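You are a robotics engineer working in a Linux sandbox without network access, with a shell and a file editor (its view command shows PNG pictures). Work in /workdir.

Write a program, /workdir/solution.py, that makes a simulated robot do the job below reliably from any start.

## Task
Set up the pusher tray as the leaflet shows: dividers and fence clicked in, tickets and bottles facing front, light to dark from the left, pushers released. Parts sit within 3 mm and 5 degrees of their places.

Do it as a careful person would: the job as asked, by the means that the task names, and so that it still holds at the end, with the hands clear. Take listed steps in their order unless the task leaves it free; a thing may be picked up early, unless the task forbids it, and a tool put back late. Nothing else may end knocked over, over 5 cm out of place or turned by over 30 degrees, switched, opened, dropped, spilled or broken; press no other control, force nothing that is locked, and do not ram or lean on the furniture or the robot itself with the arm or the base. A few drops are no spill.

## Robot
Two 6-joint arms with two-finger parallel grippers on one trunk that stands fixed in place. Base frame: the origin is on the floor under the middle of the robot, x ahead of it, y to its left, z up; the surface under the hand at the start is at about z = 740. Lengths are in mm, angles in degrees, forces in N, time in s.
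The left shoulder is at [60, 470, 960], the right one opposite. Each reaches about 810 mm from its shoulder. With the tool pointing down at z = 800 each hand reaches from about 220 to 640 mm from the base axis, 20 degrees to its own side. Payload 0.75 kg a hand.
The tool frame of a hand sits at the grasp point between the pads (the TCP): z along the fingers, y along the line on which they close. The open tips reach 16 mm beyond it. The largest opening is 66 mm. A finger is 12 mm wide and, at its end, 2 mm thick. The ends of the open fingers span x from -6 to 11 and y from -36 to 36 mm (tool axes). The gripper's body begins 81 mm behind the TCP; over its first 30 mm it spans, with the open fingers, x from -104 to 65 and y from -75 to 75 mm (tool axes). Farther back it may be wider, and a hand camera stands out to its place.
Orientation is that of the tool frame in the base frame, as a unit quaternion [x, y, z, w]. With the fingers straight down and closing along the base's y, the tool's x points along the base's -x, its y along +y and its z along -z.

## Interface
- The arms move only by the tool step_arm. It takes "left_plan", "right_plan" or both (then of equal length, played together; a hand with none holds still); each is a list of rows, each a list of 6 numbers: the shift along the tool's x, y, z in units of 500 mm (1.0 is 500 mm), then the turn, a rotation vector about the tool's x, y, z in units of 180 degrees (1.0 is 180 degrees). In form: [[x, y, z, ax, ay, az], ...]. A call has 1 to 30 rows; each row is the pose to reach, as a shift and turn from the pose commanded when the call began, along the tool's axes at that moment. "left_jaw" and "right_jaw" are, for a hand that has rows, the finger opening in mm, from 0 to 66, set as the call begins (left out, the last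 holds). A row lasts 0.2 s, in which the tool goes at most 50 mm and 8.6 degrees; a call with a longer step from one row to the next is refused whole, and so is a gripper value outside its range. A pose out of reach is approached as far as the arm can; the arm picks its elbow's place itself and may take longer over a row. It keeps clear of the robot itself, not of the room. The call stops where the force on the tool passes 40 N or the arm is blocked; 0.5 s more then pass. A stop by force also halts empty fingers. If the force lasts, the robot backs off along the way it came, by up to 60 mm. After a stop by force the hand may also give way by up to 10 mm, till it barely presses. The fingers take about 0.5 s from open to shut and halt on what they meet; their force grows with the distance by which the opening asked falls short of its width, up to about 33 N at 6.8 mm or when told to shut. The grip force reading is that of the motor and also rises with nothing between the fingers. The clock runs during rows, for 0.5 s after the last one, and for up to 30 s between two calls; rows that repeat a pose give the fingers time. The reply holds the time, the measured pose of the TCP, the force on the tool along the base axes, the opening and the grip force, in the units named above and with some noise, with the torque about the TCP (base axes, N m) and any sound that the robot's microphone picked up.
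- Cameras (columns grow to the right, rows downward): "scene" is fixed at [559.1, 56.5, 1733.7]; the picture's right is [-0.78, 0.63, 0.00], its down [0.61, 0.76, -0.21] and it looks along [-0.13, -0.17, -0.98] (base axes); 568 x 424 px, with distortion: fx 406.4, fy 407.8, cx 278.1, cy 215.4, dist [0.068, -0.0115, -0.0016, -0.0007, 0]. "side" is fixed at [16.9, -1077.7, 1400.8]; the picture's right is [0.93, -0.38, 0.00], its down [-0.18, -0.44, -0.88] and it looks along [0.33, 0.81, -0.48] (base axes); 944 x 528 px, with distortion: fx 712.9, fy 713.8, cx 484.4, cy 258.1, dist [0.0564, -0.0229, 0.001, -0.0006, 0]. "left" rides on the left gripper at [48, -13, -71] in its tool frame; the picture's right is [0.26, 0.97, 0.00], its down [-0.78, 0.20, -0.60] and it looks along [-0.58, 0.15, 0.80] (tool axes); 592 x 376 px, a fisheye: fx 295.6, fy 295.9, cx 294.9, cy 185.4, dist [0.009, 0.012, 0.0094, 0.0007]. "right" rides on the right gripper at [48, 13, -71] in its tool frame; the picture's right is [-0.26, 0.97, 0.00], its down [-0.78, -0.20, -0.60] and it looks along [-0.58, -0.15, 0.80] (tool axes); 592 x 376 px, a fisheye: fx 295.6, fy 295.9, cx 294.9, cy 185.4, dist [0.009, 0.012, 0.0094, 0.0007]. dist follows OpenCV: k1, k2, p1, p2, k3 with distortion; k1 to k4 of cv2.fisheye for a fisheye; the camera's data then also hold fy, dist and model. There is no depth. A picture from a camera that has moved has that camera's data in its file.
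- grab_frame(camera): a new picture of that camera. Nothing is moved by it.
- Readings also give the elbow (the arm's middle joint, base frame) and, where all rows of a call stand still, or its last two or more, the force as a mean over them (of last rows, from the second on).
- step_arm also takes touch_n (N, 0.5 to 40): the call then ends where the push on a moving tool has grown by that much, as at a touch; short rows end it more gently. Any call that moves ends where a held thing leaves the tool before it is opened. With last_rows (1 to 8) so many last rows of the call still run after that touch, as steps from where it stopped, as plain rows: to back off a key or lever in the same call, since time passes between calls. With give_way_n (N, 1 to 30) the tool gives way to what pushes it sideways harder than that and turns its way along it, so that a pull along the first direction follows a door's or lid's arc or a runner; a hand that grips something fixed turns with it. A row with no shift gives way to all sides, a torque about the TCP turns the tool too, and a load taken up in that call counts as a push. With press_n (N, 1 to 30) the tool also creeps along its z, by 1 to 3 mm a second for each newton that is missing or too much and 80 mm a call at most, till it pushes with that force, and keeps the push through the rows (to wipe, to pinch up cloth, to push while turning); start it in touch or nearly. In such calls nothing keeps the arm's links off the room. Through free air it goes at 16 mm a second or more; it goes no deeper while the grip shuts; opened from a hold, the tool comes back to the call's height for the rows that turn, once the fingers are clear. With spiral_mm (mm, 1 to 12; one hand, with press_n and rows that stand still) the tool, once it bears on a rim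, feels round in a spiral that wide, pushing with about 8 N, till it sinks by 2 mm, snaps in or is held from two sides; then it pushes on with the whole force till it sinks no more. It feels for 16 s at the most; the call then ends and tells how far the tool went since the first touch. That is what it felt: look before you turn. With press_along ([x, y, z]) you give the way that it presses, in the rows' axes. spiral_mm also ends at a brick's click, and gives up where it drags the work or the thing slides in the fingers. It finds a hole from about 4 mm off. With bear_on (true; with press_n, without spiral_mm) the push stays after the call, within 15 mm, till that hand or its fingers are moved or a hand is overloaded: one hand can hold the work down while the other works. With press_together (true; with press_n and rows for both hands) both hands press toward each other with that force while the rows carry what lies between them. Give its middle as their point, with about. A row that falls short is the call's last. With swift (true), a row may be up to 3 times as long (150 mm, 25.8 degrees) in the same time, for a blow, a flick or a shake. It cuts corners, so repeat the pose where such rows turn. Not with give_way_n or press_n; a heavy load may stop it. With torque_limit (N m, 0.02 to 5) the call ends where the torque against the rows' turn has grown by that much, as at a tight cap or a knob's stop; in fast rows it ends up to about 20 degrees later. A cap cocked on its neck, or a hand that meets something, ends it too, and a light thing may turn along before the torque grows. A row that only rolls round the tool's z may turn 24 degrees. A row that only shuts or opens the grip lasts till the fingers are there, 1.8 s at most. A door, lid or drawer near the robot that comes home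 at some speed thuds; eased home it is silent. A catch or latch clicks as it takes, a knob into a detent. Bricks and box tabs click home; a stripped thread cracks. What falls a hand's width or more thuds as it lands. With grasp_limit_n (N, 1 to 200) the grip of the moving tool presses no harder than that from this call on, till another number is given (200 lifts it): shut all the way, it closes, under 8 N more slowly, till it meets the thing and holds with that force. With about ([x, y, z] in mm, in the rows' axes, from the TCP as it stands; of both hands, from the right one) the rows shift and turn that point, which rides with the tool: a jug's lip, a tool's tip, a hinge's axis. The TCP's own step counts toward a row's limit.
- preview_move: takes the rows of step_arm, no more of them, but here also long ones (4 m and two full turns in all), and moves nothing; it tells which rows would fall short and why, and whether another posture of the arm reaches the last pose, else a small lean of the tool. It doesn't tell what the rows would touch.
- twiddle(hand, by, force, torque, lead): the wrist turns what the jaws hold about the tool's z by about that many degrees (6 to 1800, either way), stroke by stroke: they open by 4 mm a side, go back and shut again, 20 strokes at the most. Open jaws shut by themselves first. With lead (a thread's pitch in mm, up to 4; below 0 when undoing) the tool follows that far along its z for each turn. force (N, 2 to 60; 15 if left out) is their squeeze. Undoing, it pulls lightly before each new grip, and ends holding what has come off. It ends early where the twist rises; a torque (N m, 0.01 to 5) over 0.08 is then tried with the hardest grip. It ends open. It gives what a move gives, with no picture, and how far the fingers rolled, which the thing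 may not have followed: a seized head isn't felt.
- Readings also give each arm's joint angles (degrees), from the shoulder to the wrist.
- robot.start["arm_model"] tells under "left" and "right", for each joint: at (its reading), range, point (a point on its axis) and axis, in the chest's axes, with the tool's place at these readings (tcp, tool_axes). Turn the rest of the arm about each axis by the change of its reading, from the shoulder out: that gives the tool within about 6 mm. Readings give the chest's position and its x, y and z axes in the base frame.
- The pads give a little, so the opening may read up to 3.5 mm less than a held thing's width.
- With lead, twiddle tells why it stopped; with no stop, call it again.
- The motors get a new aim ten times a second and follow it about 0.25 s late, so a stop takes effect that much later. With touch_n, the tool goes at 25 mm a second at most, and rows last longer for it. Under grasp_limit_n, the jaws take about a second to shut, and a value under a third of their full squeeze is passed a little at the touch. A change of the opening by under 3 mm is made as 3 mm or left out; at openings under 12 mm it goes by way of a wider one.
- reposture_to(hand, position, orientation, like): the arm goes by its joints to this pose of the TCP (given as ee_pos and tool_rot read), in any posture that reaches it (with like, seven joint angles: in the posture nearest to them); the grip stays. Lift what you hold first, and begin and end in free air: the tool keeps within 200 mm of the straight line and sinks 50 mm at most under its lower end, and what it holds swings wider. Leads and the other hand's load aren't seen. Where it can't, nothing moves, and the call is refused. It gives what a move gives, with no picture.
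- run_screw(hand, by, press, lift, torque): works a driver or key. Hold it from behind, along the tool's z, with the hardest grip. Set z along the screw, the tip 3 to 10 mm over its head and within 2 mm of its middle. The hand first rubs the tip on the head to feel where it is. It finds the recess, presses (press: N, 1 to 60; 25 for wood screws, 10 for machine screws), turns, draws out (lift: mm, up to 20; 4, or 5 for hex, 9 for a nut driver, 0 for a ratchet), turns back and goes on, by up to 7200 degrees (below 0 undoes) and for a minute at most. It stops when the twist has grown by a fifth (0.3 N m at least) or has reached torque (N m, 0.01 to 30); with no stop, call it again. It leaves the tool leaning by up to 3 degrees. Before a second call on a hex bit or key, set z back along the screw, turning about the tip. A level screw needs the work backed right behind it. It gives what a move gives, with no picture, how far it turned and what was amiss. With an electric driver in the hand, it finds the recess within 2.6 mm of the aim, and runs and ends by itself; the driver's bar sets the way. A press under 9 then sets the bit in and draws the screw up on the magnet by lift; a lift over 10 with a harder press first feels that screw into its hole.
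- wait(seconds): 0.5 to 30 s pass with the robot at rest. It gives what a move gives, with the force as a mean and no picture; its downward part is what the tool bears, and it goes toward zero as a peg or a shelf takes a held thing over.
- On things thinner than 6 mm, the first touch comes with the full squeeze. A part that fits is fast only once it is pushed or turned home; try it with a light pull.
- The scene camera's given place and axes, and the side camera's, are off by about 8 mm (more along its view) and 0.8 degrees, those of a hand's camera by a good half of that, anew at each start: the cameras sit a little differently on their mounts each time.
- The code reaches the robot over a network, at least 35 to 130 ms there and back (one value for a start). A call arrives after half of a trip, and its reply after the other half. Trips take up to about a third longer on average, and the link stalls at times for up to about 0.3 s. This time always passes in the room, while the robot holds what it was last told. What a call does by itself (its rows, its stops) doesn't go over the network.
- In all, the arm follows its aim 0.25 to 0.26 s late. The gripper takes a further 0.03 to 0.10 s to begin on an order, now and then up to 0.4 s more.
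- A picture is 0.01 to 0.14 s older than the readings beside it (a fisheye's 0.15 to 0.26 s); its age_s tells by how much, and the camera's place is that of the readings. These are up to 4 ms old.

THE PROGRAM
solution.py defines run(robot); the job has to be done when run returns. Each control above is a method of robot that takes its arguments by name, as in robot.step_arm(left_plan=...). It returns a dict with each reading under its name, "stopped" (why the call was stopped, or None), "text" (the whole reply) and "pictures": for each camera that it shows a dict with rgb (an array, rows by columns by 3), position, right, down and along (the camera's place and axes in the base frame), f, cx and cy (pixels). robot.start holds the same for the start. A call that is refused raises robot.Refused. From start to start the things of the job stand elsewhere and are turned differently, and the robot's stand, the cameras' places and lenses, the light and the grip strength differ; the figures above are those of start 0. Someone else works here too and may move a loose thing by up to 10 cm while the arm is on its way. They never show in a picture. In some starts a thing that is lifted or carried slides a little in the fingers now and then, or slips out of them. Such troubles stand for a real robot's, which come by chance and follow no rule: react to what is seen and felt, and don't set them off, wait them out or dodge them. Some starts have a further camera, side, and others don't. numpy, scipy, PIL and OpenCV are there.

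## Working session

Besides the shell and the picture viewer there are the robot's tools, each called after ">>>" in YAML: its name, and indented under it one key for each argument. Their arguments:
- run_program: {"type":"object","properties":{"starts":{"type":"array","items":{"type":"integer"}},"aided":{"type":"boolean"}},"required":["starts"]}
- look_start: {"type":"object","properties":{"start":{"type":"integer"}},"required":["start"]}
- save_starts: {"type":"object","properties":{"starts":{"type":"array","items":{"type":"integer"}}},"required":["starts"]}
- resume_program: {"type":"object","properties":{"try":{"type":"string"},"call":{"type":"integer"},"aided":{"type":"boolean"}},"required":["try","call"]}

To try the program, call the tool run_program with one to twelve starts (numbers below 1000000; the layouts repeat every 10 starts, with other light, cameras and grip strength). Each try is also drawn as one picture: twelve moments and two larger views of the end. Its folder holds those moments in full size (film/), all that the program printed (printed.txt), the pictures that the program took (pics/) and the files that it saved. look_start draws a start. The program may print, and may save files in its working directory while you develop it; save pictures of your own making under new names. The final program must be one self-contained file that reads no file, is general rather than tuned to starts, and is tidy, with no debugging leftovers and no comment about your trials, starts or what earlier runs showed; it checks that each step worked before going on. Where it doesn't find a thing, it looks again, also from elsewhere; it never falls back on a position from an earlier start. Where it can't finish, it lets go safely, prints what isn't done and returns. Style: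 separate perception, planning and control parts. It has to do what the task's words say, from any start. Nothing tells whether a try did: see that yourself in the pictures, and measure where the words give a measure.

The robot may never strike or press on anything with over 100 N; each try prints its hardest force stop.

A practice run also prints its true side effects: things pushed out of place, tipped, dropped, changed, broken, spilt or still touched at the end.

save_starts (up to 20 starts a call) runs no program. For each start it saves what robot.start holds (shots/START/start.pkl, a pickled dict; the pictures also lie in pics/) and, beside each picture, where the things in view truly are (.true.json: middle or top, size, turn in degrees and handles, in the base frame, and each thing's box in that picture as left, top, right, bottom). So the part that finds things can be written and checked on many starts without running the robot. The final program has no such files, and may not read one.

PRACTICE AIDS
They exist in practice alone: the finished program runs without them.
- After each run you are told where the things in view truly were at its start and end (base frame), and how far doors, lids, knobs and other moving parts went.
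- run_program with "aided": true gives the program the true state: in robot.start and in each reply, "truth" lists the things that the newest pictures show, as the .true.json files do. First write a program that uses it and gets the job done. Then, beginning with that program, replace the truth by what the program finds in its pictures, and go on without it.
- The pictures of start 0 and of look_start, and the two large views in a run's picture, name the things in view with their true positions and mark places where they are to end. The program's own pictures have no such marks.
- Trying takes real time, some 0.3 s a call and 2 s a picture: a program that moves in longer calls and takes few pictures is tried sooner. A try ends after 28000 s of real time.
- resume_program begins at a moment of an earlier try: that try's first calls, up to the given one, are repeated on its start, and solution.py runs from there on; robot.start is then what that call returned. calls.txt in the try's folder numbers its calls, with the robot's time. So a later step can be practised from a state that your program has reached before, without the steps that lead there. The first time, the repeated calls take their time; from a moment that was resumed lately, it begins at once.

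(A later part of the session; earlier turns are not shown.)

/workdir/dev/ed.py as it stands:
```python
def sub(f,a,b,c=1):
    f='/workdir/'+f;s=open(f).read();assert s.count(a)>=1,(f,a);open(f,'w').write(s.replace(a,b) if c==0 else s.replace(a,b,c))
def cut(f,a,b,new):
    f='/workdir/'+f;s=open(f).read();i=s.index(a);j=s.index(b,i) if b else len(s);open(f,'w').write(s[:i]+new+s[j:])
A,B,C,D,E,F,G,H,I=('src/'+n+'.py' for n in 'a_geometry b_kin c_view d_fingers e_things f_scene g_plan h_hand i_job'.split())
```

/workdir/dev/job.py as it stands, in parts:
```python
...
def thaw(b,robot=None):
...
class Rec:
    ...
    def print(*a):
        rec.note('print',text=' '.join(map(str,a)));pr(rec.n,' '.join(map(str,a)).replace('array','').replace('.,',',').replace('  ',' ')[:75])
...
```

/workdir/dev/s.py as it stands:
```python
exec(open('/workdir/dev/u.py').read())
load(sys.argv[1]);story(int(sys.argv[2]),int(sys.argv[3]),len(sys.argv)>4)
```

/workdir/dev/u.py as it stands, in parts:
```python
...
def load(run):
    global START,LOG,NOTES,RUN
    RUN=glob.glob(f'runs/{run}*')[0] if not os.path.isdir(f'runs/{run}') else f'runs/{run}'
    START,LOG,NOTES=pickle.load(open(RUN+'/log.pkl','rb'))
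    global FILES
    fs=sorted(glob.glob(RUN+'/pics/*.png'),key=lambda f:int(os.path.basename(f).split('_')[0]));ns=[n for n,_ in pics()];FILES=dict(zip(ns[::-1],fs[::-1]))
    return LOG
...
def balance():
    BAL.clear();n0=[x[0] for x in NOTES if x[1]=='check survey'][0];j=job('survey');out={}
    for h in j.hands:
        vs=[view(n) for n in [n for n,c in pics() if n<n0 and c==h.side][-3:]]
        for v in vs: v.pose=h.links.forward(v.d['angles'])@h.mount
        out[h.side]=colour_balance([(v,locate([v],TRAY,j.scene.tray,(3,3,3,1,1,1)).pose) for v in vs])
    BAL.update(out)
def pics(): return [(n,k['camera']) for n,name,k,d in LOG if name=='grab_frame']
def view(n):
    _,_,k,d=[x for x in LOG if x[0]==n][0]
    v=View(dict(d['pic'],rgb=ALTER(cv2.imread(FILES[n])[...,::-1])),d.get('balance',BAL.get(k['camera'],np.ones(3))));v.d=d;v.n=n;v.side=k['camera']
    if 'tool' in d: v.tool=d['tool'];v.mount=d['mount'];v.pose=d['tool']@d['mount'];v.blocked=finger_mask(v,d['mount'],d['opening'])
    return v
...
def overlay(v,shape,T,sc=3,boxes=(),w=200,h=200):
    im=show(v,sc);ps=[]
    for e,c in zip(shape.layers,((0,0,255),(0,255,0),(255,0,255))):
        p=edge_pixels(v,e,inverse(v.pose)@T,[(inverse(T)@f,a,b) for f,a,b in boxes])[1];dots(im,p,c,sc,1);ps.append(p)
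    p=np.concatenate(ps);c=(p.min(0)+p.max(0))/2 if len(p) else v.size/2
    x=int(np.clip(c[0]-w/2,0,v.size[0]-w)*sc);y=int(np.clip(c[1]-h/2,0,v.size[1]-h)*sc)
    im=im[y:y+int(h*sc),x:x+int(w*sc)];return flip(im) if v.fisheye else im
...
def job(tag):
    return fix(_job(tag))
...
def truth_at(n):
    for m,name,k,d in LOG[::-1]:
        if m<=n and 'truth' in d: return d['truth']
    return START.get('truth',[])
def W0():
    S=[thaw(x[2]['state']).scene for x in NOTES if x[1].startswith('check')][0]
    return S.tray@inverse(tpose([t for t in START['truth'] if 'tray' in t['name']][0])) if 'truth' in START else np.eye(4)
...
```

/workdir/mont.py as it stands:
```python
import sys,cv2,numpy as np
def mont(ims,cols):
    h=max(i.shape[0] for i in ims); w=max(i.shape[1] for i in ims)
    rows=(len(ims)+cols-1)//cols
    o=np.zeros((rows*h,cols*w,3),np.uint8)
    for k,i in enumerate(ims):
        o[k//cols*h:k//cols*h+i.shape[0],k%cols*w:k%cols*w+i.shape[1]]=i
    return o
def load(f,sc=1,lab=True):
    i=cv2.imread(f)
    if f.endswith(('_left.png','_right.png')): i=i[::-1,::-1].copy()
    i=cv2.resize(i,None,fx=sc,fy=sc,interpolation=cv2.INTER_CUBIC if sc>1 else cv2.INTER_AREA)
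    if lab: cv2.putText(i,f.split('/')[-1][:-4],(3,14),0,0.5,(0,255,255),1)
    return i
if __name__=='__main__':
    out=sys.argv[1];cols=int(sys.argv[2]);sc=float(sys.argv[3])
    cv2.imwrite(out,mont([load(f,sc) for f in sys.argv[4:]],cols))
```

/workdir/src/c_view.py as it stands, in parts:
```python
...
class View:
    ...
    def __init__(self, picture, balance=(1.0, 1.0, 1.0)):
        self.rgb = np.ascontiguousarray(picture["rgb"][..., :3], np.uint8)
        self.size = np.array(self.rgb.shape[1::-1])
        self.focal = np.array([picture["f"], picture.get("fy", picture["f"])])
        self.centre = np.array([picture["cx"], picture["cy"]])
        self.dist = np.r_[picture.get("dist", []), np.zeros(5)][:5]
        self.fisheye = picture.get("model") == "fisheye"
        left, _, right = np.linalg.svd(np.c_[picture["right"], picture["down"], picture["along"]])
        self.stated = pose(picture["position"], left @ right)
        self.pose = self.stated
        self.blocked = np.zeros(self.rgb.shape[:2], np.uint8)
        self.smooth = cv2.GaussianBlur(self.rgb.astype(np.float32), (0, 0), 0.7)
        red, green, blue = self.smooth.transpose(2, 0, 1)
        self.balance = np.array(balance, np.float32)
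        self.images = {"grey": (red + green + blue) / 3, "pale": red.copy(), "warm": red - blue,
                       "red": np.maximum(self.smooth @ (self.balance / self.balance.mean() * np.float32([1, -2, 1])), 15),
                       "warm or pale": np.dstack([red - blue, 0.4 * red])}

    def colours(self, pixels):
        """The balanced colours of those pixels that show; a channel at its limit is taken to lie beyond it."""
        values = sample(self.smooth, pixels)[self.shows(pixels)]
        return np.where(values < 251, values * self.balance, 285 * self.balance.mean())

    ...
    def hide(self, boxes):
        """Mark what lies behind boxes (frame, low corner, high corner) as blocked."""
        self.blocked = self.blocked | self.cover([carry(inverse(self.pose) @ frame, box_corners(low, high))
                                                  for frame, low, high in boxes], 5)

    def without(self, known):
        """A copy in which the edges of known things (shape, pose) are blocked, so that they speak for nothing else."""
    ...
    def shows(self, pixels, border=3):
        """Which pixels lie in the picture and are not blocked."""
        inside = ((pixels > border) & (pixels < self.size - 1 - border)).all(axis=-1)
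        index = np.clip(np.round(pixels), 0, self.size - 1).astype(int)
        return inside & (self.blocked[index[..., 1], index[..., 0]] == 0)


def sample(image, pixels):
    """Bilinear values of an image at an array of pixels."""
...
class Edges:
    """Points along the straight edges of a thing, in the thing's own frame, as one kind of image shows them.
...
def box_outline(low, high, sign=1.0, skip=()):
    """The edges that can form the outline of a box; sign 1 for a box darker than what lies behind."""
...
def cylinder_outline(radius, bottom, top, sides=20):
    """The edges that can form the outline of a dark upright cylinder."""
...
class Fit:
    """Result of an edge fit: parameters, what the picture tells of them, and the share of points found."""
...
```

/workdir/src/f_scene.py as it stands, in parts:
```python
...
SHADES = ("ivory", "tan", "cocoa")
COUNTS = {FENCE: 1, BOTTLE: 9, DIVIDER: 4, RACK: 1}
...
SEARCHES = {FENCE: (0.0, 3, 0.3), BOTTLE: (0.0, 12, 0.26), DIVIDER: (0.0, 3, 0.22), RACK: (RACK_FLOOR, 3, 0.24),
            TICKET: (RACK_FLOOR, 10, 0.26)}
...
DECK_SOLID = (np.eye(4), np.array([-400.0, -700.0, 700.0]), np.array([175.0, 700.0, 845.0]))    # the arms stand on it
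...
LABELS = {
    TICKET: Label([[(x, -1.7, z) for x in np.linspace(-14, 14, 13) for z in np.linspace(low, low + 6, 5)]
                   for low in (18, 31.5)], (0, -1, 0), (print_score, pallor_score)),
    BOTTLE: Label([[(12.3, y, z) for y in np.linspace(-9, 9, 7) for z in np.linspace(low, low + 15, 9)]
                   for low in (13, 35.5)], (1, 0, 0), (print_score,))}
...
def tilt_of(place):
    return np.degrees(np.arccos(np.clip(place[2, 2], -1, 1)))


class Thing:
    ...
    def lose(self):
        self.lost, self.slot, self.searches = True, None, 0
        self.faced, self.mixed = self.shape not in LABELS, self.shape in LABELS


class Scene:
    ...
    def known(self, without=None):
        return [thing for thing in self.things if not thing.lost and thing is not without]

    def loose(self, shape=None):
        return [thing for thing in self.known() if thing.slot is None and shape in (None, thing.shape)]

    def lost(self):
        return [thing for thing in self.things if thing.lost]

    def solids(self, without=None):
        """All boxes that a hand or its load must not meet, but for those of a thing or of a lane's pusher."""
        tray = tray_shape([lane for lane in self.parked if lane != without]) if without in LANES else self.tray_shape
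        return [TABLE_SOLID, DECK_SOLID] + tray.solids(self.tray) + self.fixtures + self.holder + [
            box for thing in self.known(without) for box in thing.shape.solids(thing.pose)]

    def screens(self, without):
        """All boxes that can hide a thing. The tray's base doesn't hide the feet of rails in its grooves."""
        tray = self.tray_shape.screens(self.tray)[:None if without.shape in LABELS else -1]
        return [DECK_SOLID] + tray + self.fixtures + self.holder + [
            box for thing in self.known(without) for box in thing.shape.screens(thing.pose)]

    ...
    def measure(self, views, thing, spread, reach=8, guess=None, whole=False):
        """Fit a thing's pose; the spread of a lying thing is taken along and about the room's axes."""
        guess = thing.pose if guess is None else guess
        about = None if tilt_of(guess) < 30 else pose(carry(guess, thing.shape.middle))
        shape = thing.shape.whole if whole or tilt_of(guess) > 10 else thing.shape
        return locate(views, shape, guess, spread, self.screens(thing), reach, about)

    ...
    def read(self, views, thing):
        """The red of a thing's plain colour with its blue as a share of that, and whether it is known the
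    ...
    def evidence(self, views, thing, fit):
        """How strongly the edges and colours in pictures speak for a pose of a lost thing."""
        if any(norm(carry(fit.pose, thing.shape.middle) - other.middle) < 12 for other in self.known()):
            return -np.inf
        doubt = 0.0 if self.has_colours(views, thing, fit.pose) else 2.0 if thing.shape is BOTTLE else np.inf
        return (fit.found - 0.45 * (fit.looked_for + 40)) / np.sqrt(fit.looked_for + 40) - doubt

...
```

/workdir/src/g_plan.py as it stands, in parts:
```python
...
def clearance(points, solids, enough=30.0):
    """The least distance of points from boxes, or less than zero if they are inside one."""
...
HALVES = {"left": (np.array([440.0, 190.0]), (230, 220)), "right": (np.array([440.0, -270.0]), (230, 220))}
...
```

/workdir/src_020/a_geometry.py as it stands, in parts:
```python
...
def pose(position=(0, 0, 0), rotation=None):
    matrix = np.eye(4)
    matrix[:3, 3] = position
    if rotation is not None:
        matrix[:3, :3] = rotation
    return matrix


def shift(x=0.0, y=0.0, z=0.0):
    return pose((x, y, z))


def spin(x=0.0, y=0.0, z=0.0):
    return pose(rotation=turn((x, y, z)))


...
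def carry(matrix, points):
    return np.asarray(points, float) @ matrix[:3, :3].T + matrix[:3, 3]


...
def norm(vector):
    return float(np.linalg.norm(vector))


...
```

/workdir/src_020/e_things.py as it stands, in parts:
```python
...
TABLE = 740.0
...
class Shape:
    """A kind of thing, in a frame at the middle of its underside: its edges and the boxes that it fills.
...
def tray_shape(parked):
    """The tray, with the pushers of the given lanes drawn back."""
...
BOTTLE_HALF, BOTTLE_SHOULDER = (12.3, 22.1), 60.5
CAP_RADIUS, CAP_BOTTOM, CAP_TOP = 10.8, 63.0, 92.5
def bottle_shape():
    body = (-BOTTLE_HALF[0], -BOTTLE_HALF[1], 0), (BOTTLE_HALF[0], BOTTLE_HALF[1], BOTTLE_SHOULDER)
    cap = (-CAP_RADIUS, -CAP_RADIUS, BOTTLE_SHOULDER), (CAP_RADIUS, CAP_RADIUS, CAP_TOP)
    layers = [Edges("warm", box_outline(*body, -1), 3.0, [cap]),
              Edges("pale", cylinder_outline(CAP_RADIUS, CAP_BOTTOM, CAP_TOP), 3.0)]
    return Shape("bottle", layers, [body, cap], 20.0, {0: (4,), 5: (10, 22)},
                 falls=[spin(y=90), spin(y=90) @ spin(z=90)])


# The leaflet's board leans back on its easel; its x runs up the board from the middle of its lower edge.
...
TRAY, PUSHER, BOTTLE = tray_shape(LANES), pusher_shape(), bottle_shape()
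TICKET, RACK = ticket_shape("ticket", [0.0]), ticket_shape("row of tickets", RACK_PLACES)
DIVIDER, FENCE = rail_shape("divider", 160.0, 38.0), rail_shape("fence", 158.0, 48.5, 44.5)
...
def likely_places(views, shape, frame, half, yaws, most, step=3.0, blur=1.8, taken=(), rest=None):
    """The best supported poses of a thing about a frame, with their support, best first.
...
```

View /workdir/v/a.png

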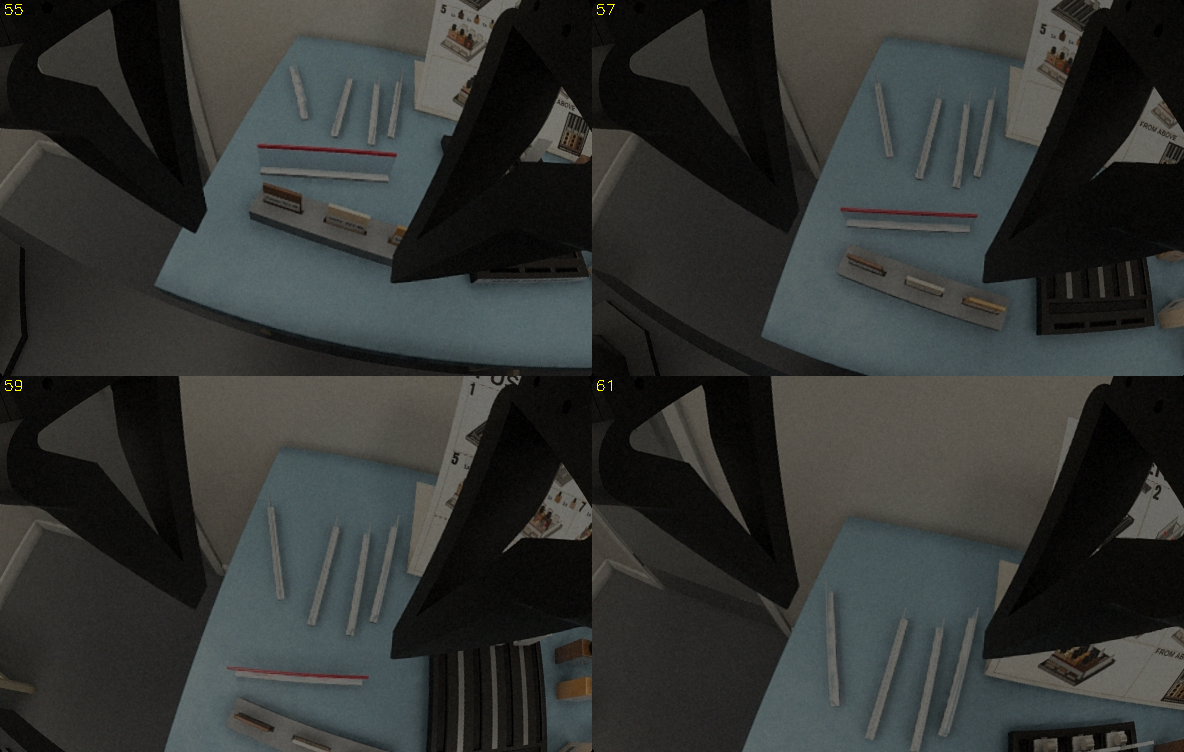

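```bash
cd /workdir && cp src/c_view.py v/c_old.py && PYTHONPATH=dev python3 - <<'X'
from ed import *
cut(C,"        red, green, blue = self.smooth.transpose(2, 0, 1)","    def colours",'''        self.balance = np.array(balance, np.float32)
        grey, tint = self.smooth.mean(axis=2), self.balance / self.balance.mean()
        gain = np.float32(max(200 / (np.percentile(grey, 97) + 1), 1))      # for dark pictures
        red, green, blue = gain * np.minimum(self.smooth * tint, 255 * tint.min()).transpose(2, 0, 1)
        pale = gain * self.smooth[..., 0]
        self.images = {"grey": gain * grey, "pale": pale, "warm": red - blue,
                       "red": np.maximum(red - 2 * green + blue, 15), "warm or pale": np.dstack([red - blue, 0.4 * pale])}

''')
X
cat > dev/n34.py <<'X'
exec(open('/workdir/dev/u.py').read())
cv2.setNumThreads(1)
if sys.argv[1]=='old': exec(open('v/c_old.py').read())
for r in sys.argv[2:]:
    load(r);n0=[x[0] for x in NOTES if x[1]=='check survey'][0];ns=[n for n,c in pics() if n>n0][:10];VV=[view(n) for n in ns];S=job('divider 4').scene;o=[]
    for sh in (FENCE,DIVIDER,RACK,BOTTLE):
        h,step,least=SEARCHES[sh];side='right' if sh is BOTTLE else 'left';V=VV[5:] if sh is BOTTLE else VV[:5]
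        P=likely_places(V,sh,shift(*HALVES[side][0],TABLE+h),HALVES[side][1],np.arange(-180,0,step),COUNTS[sh]+2,taken=[DECK_SOLID]+S.tray_shape.solids(S.tray)+S.fixtures[:1]+(FENCE.solids(S.loose(FENCE)[0].pose) if sh is not FENCE else []))
        T=[t.pose for t in S.loose(sh)] if sh is not RACK else [S.fixtures[1][0]]
        ok=[min(norm((p-t)[:2,3]) for t in T)<12 for p,s in P];sh_=''
        if sh is not RACK: sh_=' sh %.2f'%min(S.measure(V,t,(3,3,1,.5,.5,2),5).share for t in S.loose(sh))
        o.append('%s %d %.2f/%.2f%s'%(sh.name[:3],sum(ok),min([s for (p,s),k in zip(P,ok) if k]+[9]),max(s for (p,s),k in zip(P,ok) if not k),sh_))
    print(r[9:],sys.argv[1],' | '.join(o),flush=True)
X
R="027_start125 026_start5066 026_start5047 026_start5058 026_start5009 026_start5042 026_start5045 026_start116 026_start5017 026_start5069"
(timeout 570 python3 dev/n34.py old $R > v/o1.txt 2>&1 &) ; timeout 570 python3 dev/n34.py new $R > v/o2.txt 2>&1; sleep 5; paste -d'\n' v/o1.txt v/o2.txt
```

```text
125 old fen 1 0.26/0.20 sh 0.94 | div 4 0.18/0.12 sh 0.66 | row 1 0.18/0.14 | bot 9 0.37/0.18 sh 0.60
125 new fen 1 0.42/0.28 sh 0.98 | div 4 0.29/0.18 sh 0.71 | row 1 0.31/0.21 | bot 9 0.37/0.18 sh 0.62
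5066 old fen 1 0.53/0.30 sh 0.99 | div 4 0.28/0.18 sh 0.72 | row 1 0.34/0.23 | bot 9 0.41/0.16 sh 0.58
5066 new fen 1 0.53/0.30 sh 0.99 | div 4 0.28/0.18 sh 0.72 | row 1 0.36/0.23 | bot 9 0.42/0.16 sh 0.58
5047 old fen 1 0.45/0.28 sh 0.92 | div 4 0.27/0.16 sh 0.58 | row 1 0.38/0.26 | bot 9 0.48/0.17 sh 0.60
5047 new fen 1 0.45/0.28 sh 0.92 | div 4 0.27/0.16 sh 0.58 | row 1 0.38/0.27 | bot 9 0.49/0.16 sh 0.65
5058 old fen 1 0.45/0.33 sh 0.96 | div 4 0.24/0.17 sh 0.64 | row 1 0.34/0.23 | bot 9 0.43/0.17 sh 0.61
5058 new fen 1 0.45/0.33 sh 0.96 | div 4 0.24/0.17 sh 0.64 | row 1 0.36/0.21 | bot 9 0.44/0.17 sh 0.61
5009 old fen 1 0.37/0.25 sh 0.95 | div 4 0.23/0.13 sh 0.64 | row 1 0.29/0.19 | bot 9 0.31/0.17 sh 0.65
5009 new fen 1 0.38/0.25 sh 0.95 | div 4 0.23/0.14 sh 0.64 | row 1 0.30/0.19 | bot 9 0.32/0.17 sh 0.66
5042 old fen 1 0.45/0.29 sh 0.98 | div 4 0.30/0.21 sh 0.66 | row 1 0.39/0.17 | bot 9 0.37/0.18 sh 0.55
5042 new fen 1 0.45/0.29 sh 0.98 | div 4 0.30/0.21 sh 0.66 | row 1 0.39/0.18 | bot 9 0.36/0.17 sh 0.58
5045 old fen 1 0.44/0.29 sh 0.99 | div 4 0.30/0.20 sh 0.79 | row 1 0.34/0.20 | bot 9 0.37/0.15 sh 0.58
5045 new fen 1 0.44/0.29 sh 0.99 | div 4 0.30/0.20 sh 0.79 | row 1 0.34/0.21 | bot 9 0.38/0.14 sh 0.58
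116 old fen 1 0.46/0.27 sh 0.97 | div 4 0.30/0.19 sh 0.71 | row 1 0.35/0.27 | bot 9 0.39/0.17 sh 0.55
116 new fen 1 0.46/0.27 sh 0.97 | div 4 0.30/0.19 sh 0.71 | row 1 0.37/0.26 | bot 9 0.38/0.17 sh 0.55
5017 old fen 1 0.45/0.28 sh 0.93 | div 4 0.26/0.16 sh 0.54 | row 1 0.35/0.25 | bot 9 0.46/0.17 sh 0.66
5017 new fen 1 0.45/0.28 sh 0.93 | div 4 0.26/0.16 sh 0.54 | row 1 0.36/0.26 | bot 9 0.47/0.17 sh 0.69
5069 old fen 1 0.41/0.29 sh 0.94 | div 4 0.25/0.15 sh 0.62 | row 1 0.35/0.22 | bot 9 0.27/0.14 sh 0.51
5069 new fen 1 0.41/0.29 sh 0.94 | div 4 0.25/0.15 sh 0.62 | row 1 0.34/0.22 | bot 9 0.31/0.16 sh 0.57
```

```bash
cd /workdir && cat src/a_geometry.py | sed -n 1,109p | grep -n "^def \|^import\|^from\|^[A-Za-z_]* = " ; cat > dev/vol.py <<'X'
VOXEL = 5.0


def bottle_votes(views, grid):
    """How far the pictures agree that each point of a grid lies in a bottle's body, and in its black cap."""
    votes, count = np.zeros(grid.shape[:-1] + (2,), np.float32), np.ones(grid.shape[:-1], np.float32)
    for view in views:
        red, warm = view.images["pale"], view.images["warm"]
        body = np.maximum(np.clip(warm / (0.1 * red + 4), -1, 1), np.clip((red - 235) / 20, -1, 0.7))
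        cues = np.dstack([body, np.clip((90 - red) / 50, 0, 1)])
        pixels = view.pixels(grid)
        shown = view.shows(pixels)
        votes += sample(cues, pixels) * shown[..., None]
        count += shown
    return votes / count[..., None]


def bottle_probes():
    """Points in and round a bottle, from the middle of its body: each with the cue that it reads and its weight."""
    lattice = np.array([each for each in itertools.product((-1, 0, 1), repeat=3)], float)
    ring = np.array([(np.cos(angle), np.sin(angle), 0) for angle in np.radians(range(0, 360, 60))])
    groups = ((lattice * (8, 18, 26), 0, 1.0),
              (np.concatenate([lattice[lattice[:, axis] != 0] * np.where(np.arange(3) == axis, (22, 32, 40), (6, 14, 20))
                               for axis in range(3)]), 0, -1.0),
              (np.concatenate([6 * ring + (0, 0, z) for z in (42, 56)]), 1, 0.7),
              (np.concatenate([22 * ring + (0, 0, z) for z in (42, 56)]), 1, -0.7))
    return [np.concatenate(each) for each in zip(*((points, np.full(len(points), cue), np.full(len(points), weight / len(points)))
                                                   for points, cue, weight in groups))]


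def bottle_guesses(views, centre, half, taken, most=4):
    """Poses, turned any way, at which the colours in pictures are like those of a bottle."""
    low = np.r_[np.subtract(centre, half) - 75, TABLE - 70]
    size = (np.r_[np.multiply(half, 2) + 150, 280] / VOXEL).astype(int)
    grid = low + VOXEL * np.moveaxis(np.indices(size), 0, -1)
    votes = bottle_votes(views, grid)
    blobs = ndimage.gaussian_filter(votes[..., 0], 2) - ndimage.gaussian_filter(votes[..., 0], 6)
    inner = np.zeros(size, bool)
    inner[15:-15, 15:-15, 16:-15] = True
    peaks = np.argwhere(inner & (blobs == ndimage.maximum_filter(np.where(inner, blobs, -1), 7)))
    peaks = [peak for peak in peaks[np.argsort(-blobs[tuple(peaks.T)])][:30] if clearance(grid[tuple(peak)][None], taken) > 3]
    turns = Rotation.random(3000, random_state=0).as_matrix()
    points, cues, weights = bottle_probes()
    strides = np.array([size[1] * size[2], size[2], 1]) * 2
    offsets = np.round(points @ turns.transpose(0, 2, 1) / VOXEL).astype(int) @ strides + cues
    depths = (carry(shift(z=-BOTTLE_SHOULDER / 2), BOTTLE.skin) @ turns[:, 2].T).min(axis=0)
    guesses = []
    for peak in peaks[:most]:
        cells = peak + np.array(list(itertools.product(range(-2, 3), repeat=3)))
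        scores = np.array([votes.ravel()[cell @ strides + offsets] @ weights - (low[2] + VOXEL * cell[2] + depths < TABLE - 8) for cell in cells])
        for _ in range(2):
            cell, k = np.unravel_index(scores.argmax(), scores.shape)
            guesses.append((pose(grid[tuple(cells[cell])], turns[k]) @ shift(z=-BOTTLE_SHOULDER / 2), scores[cell, k]))
            scores[:, (turns[:, :, 2] @ turns[k, :, 2] > 0.8) & (np.abs(turns[:, :, 0] @ turns[k, :, 0]) > 0.8)] = -1
    return guesses
X
cat > dev/n35.py <<'X'
exec(open('/workdir/dev/u.py').read())
from scipy import ndimage
cv2.setNumThreads(1)
def cases(r):
    load(r);W=W0();seen={}
    if not any('balance' in d for _,_,_,d in LOG): balance()
    for n,tag,k in NOTES:
        if tag=='print' and k['text'].startswith('find') and 'bottle' in k['text']:
            ns=[m for m,c in pics() if m<=n][-5:];d=[x for x in LOG if x[0]==n][0][3];scan='scan' in d['stack']
            if scan and d['stack'] and view(n).side=='left': continue
            ck=[x for x in NOTES if x[0]<=n and x[1].startswith('check')][-1];j=thaw(ck[2]['state']);S=j.scene
            T={tuple(t['centre']):t for m in ns for t in truth_at(m) if 'bottle' in t['name']};T=[(carry(W,np.array(c)),t) for c,t in T.items()]
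            B=[t for t in S.things if t.shape is BOTTLE];V=[view(m) for m in ns]
            for h in j.hands:
                if h.load: h.load.lose()
            for b in B:
                if not b.lost and min(norm(b.middle-c) for c,_ in T)>12 and any(v.shows(v.pixels(b.middle[None]))[0] for v in V): b.lose()
            free=[(c,t) for c,t in T if all(b.lost or norm(b.middle-c)>12 for b in B)]
            if not free or not S.lost(): continue
            key=(tuple(sorted(tuple(t['centre']) for c,t in free)),scan);seen[key]=seen.get(key,0)+1
            if seen[key]>1: continue
            th=min(S.lost(),key=lambda b:min(norm(b.middle-c) for c,_ in free))
            yield n,S,V,th,(HALVES['right'] if scan else (th.middle[:2],(140,140))),free,scan,'LOST' not in k['text']
if __name__=='__main__':
  exec(open('dev/vol.py').read())
  for r in sys.argv[1:]:
    for n,S,V,th,(c,half),free,scan,old in cases(r):
        t0=time.time();views=[v.without([(S.tray_shape,S.tray)]) for v in V];VV=[copy.copy(v) for v in V]
        for v in VV: v.hide([b for o in S.known() if o.shape in LABELS for b in o.shape.screens(o.pose)])
        G=bottle_guesses(VV,c,half,S.solids()[1:]);t1=time.time()-t0;R=[]
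        for g,sc in G:
            f=S.measure(views,th,(5,5,4,8,8,8),12,g,True);e=min((norm(carry(f.pose,BOTTLE.middle)-c),t.get('tilt',0)) for c,t in free)
            R.append((S.evidence(views,th,f),e,sc,f.share,min(norm(carry(g,BOTTLE.middle)-c) for c,t in free)))
        good=[x for x in R if x[1][0]<8];bad=[x for x in R if x[1][0]>=8]
        print(r[9:],n,'scan' if scan else 'near','old',int(old),'tilt',[t.get('tilt',0) for c,t in free],'good %.1f sc %.2f sh %.2f'%(max(good)[0],max(good)[2],max(good)[3]) if good else 'MISS %.0f'%min(x[4] for x in R+[[999]*5]),'| bad %.1f sc %.2f e %.0f'%(max(bad)[0],max(bad)[2],max(bad)[1][0]) if bad else '',flush=True)
X
(timeout 560 python3 dev/n35.py 027_start121 027_start124 027_start126 021_start113 021_start117 021_start118 > v/o1.txt 2>&1 &) ; timeout 560 python3 dev/n35.py 027_start120 027_start122 027_start123 027_start129  > v/o2.txt 2>&1; sleep 15; cat v/o1.txt v/o2.txt | cut -c1-120
```

```text
1:import copy
2:import itertools
4:import cv2
5:import numpy as np
6:from scipy.spatial.transform import Rotation
13:def turn(vector):
18:def turn_vector(matrix):
22:def pose(position=(0, 0, 0), rotation=None):
30:def shift(x=0.0, y=0.0, z=0.0):
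34:def spin(x=0.0, y=0.0, z=0.0):
38:def nudge(six):
43:def as_six(matrix):
47:def inverse(matrix):
51:def carry(matrix, points):
55:def flat_pose(x, y, z, yaw):
59:def yaw_of(matrix):
63:def wrap(angle, period=360.0):
67:def unit(vectors):
71:def norm(vector):
75:def angle_between(first, second):
79:def angle_about(axis, first, second):
84:def jacobian(function, x, step=1e-3):
91:def box_corners(low, high):
95:def hull_points(corners, spacing=6.0):
104:FINGERS_DOWN = pose(rotation=np.diag([-1.0, 1.0, -1.0]))
107:def pointing(x, y, z, heading=0.0, pitch=0.0):
121 425 near old 1 tilt [45] good 0.8 sc 0.60 sh 0.54 | bad -7.8 sc 0.44 e 147
121 475 scan old 0 tilt [45] good -0.2 sc 0.88 sh 0.48 | bad -3.6 sc 0.48 e 156
124 394 near old 0 tilt [86] good -9.0 sc 0.77 sh 0.14 | bad -5.7 sc 0.82 e 8
124 416 scan old 0 tilt [86] good 0.3 sc 0.63 sh 0.54 | bad -4.8 sc 0.32 e 274
126 569 near old 0 tilt [90] good -0.6 sc 1.13 sh 0.46 | bad -5.7 sc 0.44 e 123
126 591 scan old 0 tilt [90] good -1.4 sc 0.61 sh 0.53 | bad -4.0 sc 0.53 e 212
126 717 near old 0 tilt [90] good -5.9 sc 0.51 sh 0.30 | bad -6.5 sc 0.37 e 109
126 739 scan old 0 tilt [90] MISS 12 | bad -4.2 sc 0.67 e 12
113 371 near old 0 tilt [74, 90] good 3.5 sc 1.00 sh 0.64 | bad -4.3 sc 0.46 e 183
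113 393 scan old 1 tilt [90] good 0.9 sc 0.94 sh 0.55 | bad -1.8 sc 0.85 e 10
113 588 near old 0 tilt [54] MISS 261 | bad -5.7 sc 0.18 e 467
113 610 scan old 0 tilt [54] good -2.0 sc 0.57 sh 0.58 | bad -1.8 sc 0.52 e 200
117 498 near old 0 tilt [0] MISS 43 | bad -6.3 sc 0.31 e 198
117 520 scan old 0 tilt [0] MISS 14 | bad -5.7 sc 0.43 e 16
117 563 near old 0 tilt [44] good -3.4 sc 0.86 sh 0.31 | bad -7.0 sc 0.46 e 168
117 585 scan old 0 tilt [44] MISS 9 | bad -0.2 sc 0.71 e 15
120 562 near old 0 tilt [90] good -0.1 sc 0.82 sh 0.52 | bad -2.6 sc 0.53 e 33
120 633 near old 0 tilt [90] good -0.7 sc 1.03 sh 0.45 | bad -7.0 sc 0.28 e 230
122 803 near old 0 tilt [72] good 1.4 sc 0.86 sh 0.56 | bad -5.2 sc 0.33 e 168
123 350 near old 0 tilt [79] good -2.1 sc 0.46 sh 0.48 | bad -4.5 sc 0.68 e 32
123 419 near old 1 tilt [90] good 1.6 sc 0.98 sh 0.55 | bad -2.1 sc 0.42 e 118
123 505 near old 1 tilt [90] MISS 13 | bad -6.0 sc 0.55 e 13
123 558 scan old 0 tilt [90] MISS 18 | bad -2.6 sc 0.79 e 12
123 875 near old 1 tilt [90, 90] good 1.0 sc 0.87 sh 0.62 | bad -5.6 sc 0.85 e 32
129 353 near old 1 tilt [90] good -1.4 sc 0.90 sh 0.42 | bad -4.2 sc 0.74 e 11
129 379 near old 1 tilt [90, 90] good 1.6 sc 0.85 sh 0.56 | bad -7.4 sc 0.76 e 10
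129 401 scan old 0 tilt [90] MISS 19 | bad -1.9 sc 0.45 e 253
129 413 near old 0 tilt [90] good 2.3 sc 0.97 sh 0.59 | bad 0.3 sc 0.81 e 33
```

```bash
cd /workdir && cat > dev/n36.py <<'X'
__name__='x';exec(open('/workdir/dev/n35.py').read());exec(open('dev/vol.py').read())
ims=[]
for r,n0 in [a.split(':') for a in sys.argv[1:]]:
    for n,S,V,th,(c,half),free,scan,old in cases(r):
        if n!=int(n0): continue
        views=[v.without([(S.tray_shape,S.tray)]) for v in V];VV=[copy.copy(v) for v in V]
        for v in VV: v.hide([b for o in S.known() if o.shape in LABELS for b in o.shape.screens(o.pose)])
        G=[g for g in bottle_guesses(VV,c,half,S.solids()[1:]) if min(norm(carry(g[0],BOTTLE.middle)-c) for c,t in free)<40]
        f=max((S.measure(views,th,(5,5,4,8,8,8),12,g,True) for g,_ in G),key=lambda f:f.share)
        print(r,n,[t for c,t in free],round(f.share,2),carry(f.pose,BOTTLE.middle),[round(S.measure([v],th,(2,2,2,1,1,1),5,f.pose,True).share,2) for v in views])
        ims+=[lab(overlay(v,BOTTLE.whole,f.pose,2,S.screens(th),120,120),n) for v in views];break
cv2.imwrite('v/a.png',mont(ims,5))
X
python3 dev/n36.py 027_start126:717 027_start124:394 027_start129:401 027_start123:505 027_start120:633 | cut -c1-330
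```

```text
027_start126 717 [{'name': 'flat ivory foundation bottle', 'centre': [441.0, -194.0, 753.0], 'size': [45.0, 26.0, 94.0], 'yaw': 84.0, 'tilt': 90, 'foot_top_z': [740.0, 766.0]}] 0.3 [ 440.45 -194.88  753.57] [0.31, 0.42, 0.45, 0.26, 0.51]
027_start124 394 [{'name': 'flat ivory foundation bottle', 'centre': [307.0, -201.0, 769.0], 'size': [45.0, 26.0, 94.0], 'yaw': -176.0, 'tilt': 86, 'foot_top_z': [740.0, 798.0]}] 0.22 [ 307.33 -196.27  777.27] [0.31, 0.13, 0.25, 0.31, 0.2]
027_start129 401 [{'name': 'flat ivory foundation bottle', 'centre': [356.0, -178.0, 753.0], 'size': [45.0, 26.0, 94.0], 'yaw': -42.0, 'tilt': 90, 'foot_top_z': [740.0, 766.0]}] 0.42 [ 358.99 -182.87  767.81] [0.32, 0.0, 0.63, 0.0, 0.29]
027_start123 505 [{'name': 'flat ivory foundation bottle', 'centre': [306.0, -202.0, 753.0], 'size': [45.0, 26.0, 94.0], 'yaw': -176.0, 'tilt': 90, 'foot_top_z': [740.0, 766.0]}] 0.26 [ 314.74 -196.78  765.35] [0.0, 0.42, 0.4, 0.26, 0.0]
027_start120 633 [{'name': 'flat ivory foundation bottle', 'centre': [313.0, -228.0, 753.0], 'size': [45.0, 26.0, 94.0], 'yaw': -77.0, 'tilt': 90, 'foot_top_z': [740.0, 766.0]}] 0.45 [ 323.63 -224.37  755.68] [0.64, 0.6, 0.55, 0.26, 0.6]
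```

View /workdir/v/a.png

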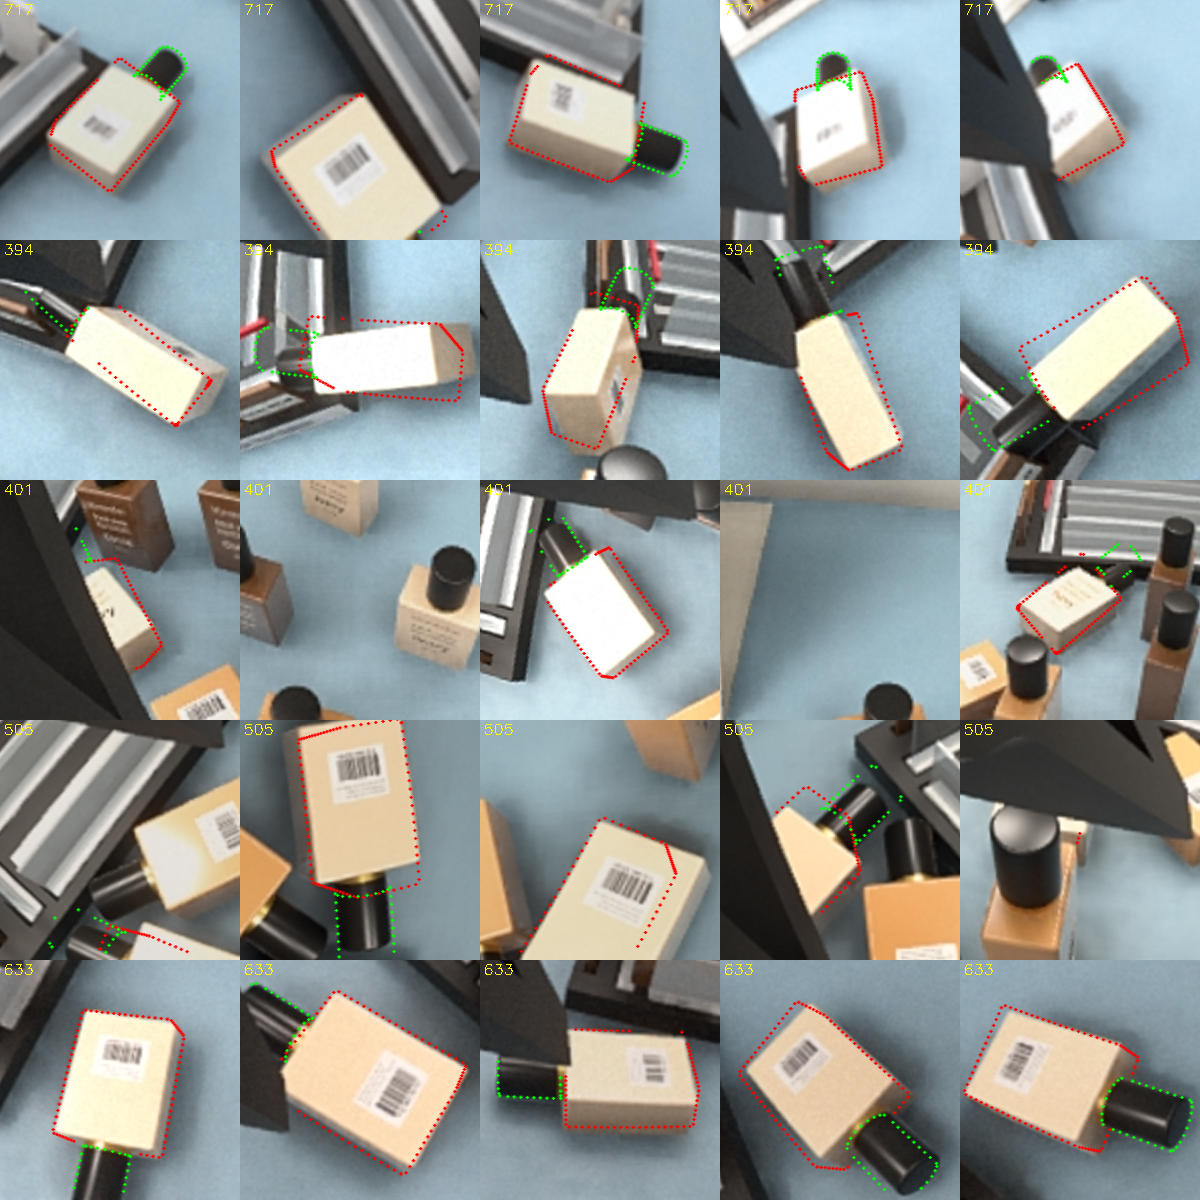

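```bash
cd /workdir && PYTHONPATH=dev python3 - <<'X'
from ed import *
sub(C,'''        self.images = {"grey": gain * grey, "pale": pale, "warm": red - blue,
                       "red": np.maximum(red - 2 * green + blue, 15), "warm or pale": np.dstack([red - blue, 0.4 * pale])}
''','''        self.images = {"grey": gain * grey, "pale": pale, "warm": red - blue, "red": np.maximum(red - 2 * green + blue, 15),
                       "warm or pale": np.dstack([red - blue, 0.4 * pale]),
                       "not blue": 40 * np.tanh((1.07 * red - blue) / (0.14 * red + 6))}
''')
sub(E,'''    return Shape("bottle", layers, [body, cap], 20.0, {0: (4,), 5: (10, 22)},
                 falls=[spin(y=90), spin(y=90) @ spin(z=90)])''','''    return Shape("bottle", layers, [body, cap], 20.0, {0: (4,), 5: (10, 22)},
                 falls=[spin(y=90), spin(y=90) @ spin(z=90)],
                 whole=[Edges("not blue", box_outline(*body, -1), 3.0, [cap]),
                        Edges("pale", cylinder_outline(CAP_RADIUS, CAP_BOTTOM, CAP_TOP), 3.0, [body])])''')
X
sed -i 's/for _ in range(2):/for _ in range(4):/; s/> 0.8) & (np.abs(turns\[:, :, 0\] @ turns\[k, :, 0\]) > 0.8)/> 0.87) \& (np.abs(turns[:, :, 0] @ turns[k, :, 0]) > 0.87)/; s/taken, most=4/taken, most=3/' dev/vol.py
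python3 - <<'X'
s=open('/workdir/dev/n35.py').read()
a=s.index("        G=bottle_guesses");s=s[:a]+'''        G=bottle_guesses(VV,c,half,S.solids()[1:]);R=[];top=max([sc for _,sc in G]+[0]);G=[g for g in G if g[1]>.6*top]
        for rest in BOTTLE.rests:
            st=rest is BOTTLE.rests[0]
            G+=[(p,-s) for p,s in likely_places(views,BOTTLE.whole,shift(*c,TABLE),half,np.arange(-180,0 if st else 180,12),2,4.,2.2,S.solids()[1:],rest) if s>.1]
        for g,sc in G:
            f=S.measure(views,th,(5,5,4,8,8,8),12,g,True);e=min((norm(carry(f.pose,BOTTLE.middle)-c),t.get('tilt',0)) for c,t in free)
            F=[S.measure([v],th,(1.2,1.2,1.2,.3,.3,.3),5,f.pose,True) for v in views];f2=Fit(0,0,sum(x.found for x in F),sum(x.looked_for for x in F));f2.pose=f.pose
            R.append((S.evidence(views,th,f2),e[0],sc,f2.share,abs(tilt_of(f.pose)-e[1]),S.evidence(views,th,f)))
        good=[x for x in R if x[1]<8];bad=[x for x in R if x[1]>=8]
        print(r[9:],n,'scan' if scan else 'near','old',int(old),[t.get('tilt',0) for c,t in free],'good %.1f e %.0f sc %.2f sh %.2f dt %.0f (%.1f)'%max(good) if good else 'MISS','| bad %.1f e %.0f sc %.2f'%max(bad)[:3] if bad else '',flush=True)
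'''
open('/workdir/dev/n35.py','w').write(s)
X
(python3 dev/n35.py 027_start121 027_start124 027_start126 021_start113 021_start117 021_start118 > v/o1.txt 2>&1 &) ; timeout 570 python3 dev/n35.py 027_start120 027_start122 027_start123 027_start129  > v/o2.txt 2>&1; sleep 5; cat v/o1.txt v/o2.txt | cut -c1-120
```

```text
121 425 near old 1 [45] good 2.1 e 1 sc 0.62 sh 0.61 dt 1 (1.6) | bad -3.5 e 77 sc -0.27
121 475 scan old 0 [45] good 2.1 e 4 sc 0.88 sh 0.60 dt 9 (2.2) | bad -2.4 e 34 sc -0.24
124 394 near old 0 [86] good -2.0 e 7 sc 0.77 sh 0.39 dt 5 (-3.2) | bad -3.5 e 155 sc -0.14
124 416 scan old 0 [86] good 0.3 e 3 sc 0.63 sh 0.54 dt 7 (-0.2) | bad -4.6 e 131 sc -0.17
126 569 near old 0 [90] good 3.1 e 4 sc 1.13 sh 0.63 dt 7 (-0.6) | bad -2.0 e 11 sc 0.93
126 591 scan old 0 [90] good 1.0 e 5 sc 0.61 sh 0.68 dt 1 (-0.2) | bad -2.2 e 188 sc 0.52
126 717 near old 0 [90] good 2.2 e 1 sc -0.33 sh 0.72 dt 2 (1.2) | bad -4.8 e 44 sc -0.16
126 739 scan old 0 [90] good 1.2 e 1 sc -0.41 sh 0.65 dt 2 (0.1) | bad -2.6 e 11 sc 0.67
113 371 near old 0 [74, 90] good 1.1 e 4 sc 1.00 sh 0.53 dt 3 (0.5) | bad -1.8 e 10 sc 0.91
113 393 scan old 1 [90] good 3.6 e 2 sc -0.30 sh 0.74 dt 3 (1.5) | bad -1.9 e 10 sc 0.85
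120 562 near old 0 [90] good 1.2 e 2 sc -0.32 sh 0.59 dt 2 (0.7) | bad -2.9 e 32 sc 0.53
120 633 near old 0 [90] good 3.5 e 0 sc -0.46 sh 0.65 dt 2 (0.4) | bad -4.9 e 31 sc 0.76
122 803 near old 0 [72] good 4.4 e 1 sc 0.82 sh 0.69 dt 1 (3.3) | bad 0.6 e 30 sc -0.26
123 350 near old 0 [79] good 1.7 e 1 sc 0.46 sh 0.67 dt 2 (1.0) | bad -2.1 e 32 sc 0.68
123 419 near old 1 [90] good 3.7 e 1 sc -0.35 sh 0.66 dt 1 (2.9) | bad -3.1 e 8 sc 0.85
123 505 near old 1 [90] good -2.9 e 5 sc 0.54 sh 0.46 dt 2 (-3.3) | bad -1.9 e 33 sc -0.35
123 558 scan old 0 [90] MISS | bad -2.4 e 28 sc 0.66
123 875 near old 1 [90, 90] good 3.4 e 1 sc -0.44 sh 0.68 dt 1 (2.1) | bad -1.2 e 31 sc 0.85
129 353 near old 1 [90] good 1.1 e 5 sc 0.90 sh 0.54 dt 5 (-0.3) | bad -3.7 e 9 sc 0.72
129 379 near old 1 [90, 90] good 4.9 e 3 sc 1.17 sh 0.78 dt 0 (3.3) | bad -0.0 e 33 sc 0.89
129 401 scan old 0 [90] good -0.0 e 2 sc 0.61 sh 0.67 dt 1 (-0.7) | bad 0.2 e 257 sc 0.45
129 413 near old 0 [90] good 4.1 e 3 sc 0.97 sh 0.67 dt 1 (3.8) | bad 1.2 e 32 sc 0.81
```

```bash
cd /workdir && sleep 200; tail -n +11 v/o1.txt | cut -c1-120; python3 dev/s.py 027_start129 818 829 m | cut -c1-150; cat > dev/n37.py <<'X'
exec(open('/workdir/dev/u.py').read())
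for r in('027_start5058','027_start129'):
    load(r);W=W0();S0=job('divider 4').scene
    print({sh:np.round([t.colour for t in S0.loose(BOTTLE) if t.shade==sh],2).tolist() for sh in SHADES})
    for n,tag,k in NOTES:
        if tag in('identify','pick') and 'bottle' in k['thing'] and tilt_of(k['pose'])<10:
            m=[x for x in LOG if x[0]>n and x[1]=='grab_frame'][0];Sx=thaw([x for x in NOTES if x[0]<=n and x[1].startswith('check')][-1][2]['state']).scene
            t=min(Sx.loose(),key=lambda t:norm((t.pose-k['pose'])[:2,3]));v=view(m[0]);t.pose=Sx.measure([v],t,(4,4,1.5,.5,.5,6),12).pose;c,_=Sx.read([v],t)
            tr=min(truth_at(m[0]),key=lambda x:norm(carry(W,np.array(x['centre']))-t.middle))['name'].split()[1]
            if r[-1]=='8' or tr!=t.shade: print(n,tag[:4],t.shade,tr,c,end='; ')
    print()
X
python3 dev/n37.py
```

```text
113 588 near old 0 [54] MISS | bad -5.3 e 312 sc 0.27
113 610 scan old 0 [54] good -1.7 e 8 sc 0.57 sh 0.62 dt 6 (-1.6) | bad -0.4 e 201 sc 0.52
117 498 near old 0 [0] MISS | bad -2.8 e 295 sc -0.20
117 520 scan old 0 [0] MISS | bad -4.8 e 401 sc 0.47
117 563 near old 0 [44] good 1.9 e 2 sc 0.92 sh 0.60 dt 4 (-0.4) | bad -7.6 e 152 sc -0.21
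117 585 scan old 0 [44] MISS | bad -0.5 e 12 sc 0.69
118 423 near old 0 [44] good 0.9 e 1 sc 0.95 sh 0.55 dt 0 (0.2) | bad -6.5 e 206 sc -0.13
118 445 scan old 0 [44] good -0.8 e 5 sc 0.88 sh 0.49 dt 25 (-0.4) | bad -1.6 e 14 sc 0.79
818 ['follow', 'move'] 332.1 -43.9 927.9 miss 1.1 -0.3 1.9 F 8.0 11.8 -0.3 w 65.9  
819    tray measure_tray 0.91/207 | d 0.5 -0.0 -0.3 -0.1 0.1 -0.1 | err 1.5 -0.0 -0.3 -0.1 0.1 -0.1
819    bottle check_placed 0.93/58 | d -0.3 -0.7 0.2 0.4 -0.3 -0.9 | err 1.3 -0.3 -0.0 0.3 -0.2 0.1
819 PICK right tan bottle -> table p-60 h-0 467.1 -186.2 753.6
820 ['follow', 'move'] 291.9 -185.0 849.3 miss 0.6 -1.3 0.8 F 2.9 7.4 -2.9 w 65.9  
821 ['follow', 'move'] 292.0 -185.2 838.3 miss 0.8 -1.5 -0.2 F 0.9 2.1 3.2 w 65.9  
822    bottle measure 0.62/112 | d 0.4 -0.1 0.6 0.2 0.1 0.1 | err 15.6 0.4 14.0 0.5 -90.0 0.7
823 ['grip', 'pick'] 291.3 -185.6 837.8  F 0.7 0.9 2.1 w 51.8  
824 ['follow', 'move'] 384.7 -185.4 800.5 miss -1.1 -0.0 2.5 F -4.8 -5.3 2.3 w 51.8  
825    bottle measure 0.52/222 | d -0.4 0.5 -1.0 -0.1 -0.1 0.1 | err -16.6 -1.0 13.6 -126.9 -0.5 -126.8
826 ['follow', 'move'] 385.6 -184.8 786.1 miss -1.2 -0.0 0.6 F -5.1 -5.0 3.7 w 33.8  
827 ['follow', 'move'] 386.0 -183.9 764.2 miss -0.8 0.8 0.7 F -3.4 -2.6 4.5 w 33.8  
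828 ['grip', 'close_on'] 386.7 -184.1 764.6  F -4.4 -4.1 4.4 w 0.0  
828 PRINT Trouble: the right hand has missed the tan bottle
829 ['grip', 'free_hand'] 385.5 -183.9 764.1  F -0.4 -0.3 -0.2 w 7.9  
{'ivory': [[264.4200134277344, 0.7799999713897705], [264.4200134277344, 0.800000011920929], [264.4200134277344, 0.7300000190734863]], 'tan': [[264.4200134277344, 0.49000000953674316], [219.07000732421875, 0.5299999713897705], [208.7899932861328, 0.5199999809265137]], 'cocoa': [[142.27000427246094, 0.5600000023841858], [135.19000244140625, 0.5400000214576721], [127.6500015258789, 0.6100000143051147]]}
341 pick ivory ivory [264.42   0.79]; 367 pick tan tan [231.4    0.51]; 395 iden tan tan [264.42   0.58]; 397 pick tan tan [232.92   0.54]; 423 pick cocoa cocoa [128.04   0.61]; 449 pick ivory ivory [264.42   0.73]; 474 iden tan tan [224.27   0.51]; 476 pick tan tan [216.47   0.52]; 501 iden tan tan [183.    0.6]; 503 iden ivory ivory [190.28   0.78]; 507 iden tan cocoa [156.79   0.65]; 511 iden tan cocoa [122.19   0.67]; 514 pick tan cocoa [119.28   0.64]; 540 pick cocoa tan [238.03   0.5 ]; 565 iden ivory ivory [264.42   0.79]; 568 iden cocoa cocoa [123.52   0.72]; 570 pick cocoa cocoa [138.08   0.63]; 596 pick ivory ivory [264.42   0.78]; 720 iden ivory ivory [264.42   0.81]; 723 pick ivory ivory [264.42   0.83]; 771 iden tan tan [264.42   0.46]; 773 pick tan tan [264.42   0.71]; 820 iden cocoa tan [215.89   0.56]; 823 pick cocoa tan [200.18   0.49]; 
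{'ivory': [[256.239990234375, 0.7699999809265137], [312.010009765625, 0.7599999904632568], [254.82000732421875, 0.7799999713897705]], 'tan': [[241.58999633789062, 0.5099999904632568], [244.9199981689453, 0.5099999904632568], [228.1699981689453, 0.5099999904632568]], 'cocoa': [[142.1199951171875, 0.5699999928474426], [137.30999755859375, 0.5199999809265137], [136.22000122070312, 0.5199999809265137]]}
353 iden ivory tan [225.23   0.46]; 355 pick ivory tan [223.72   0.51]; 574 pick ivory cocoa [132.95   0.6 ]; 789 iden ivory tan [230.96   0.54]; 
```

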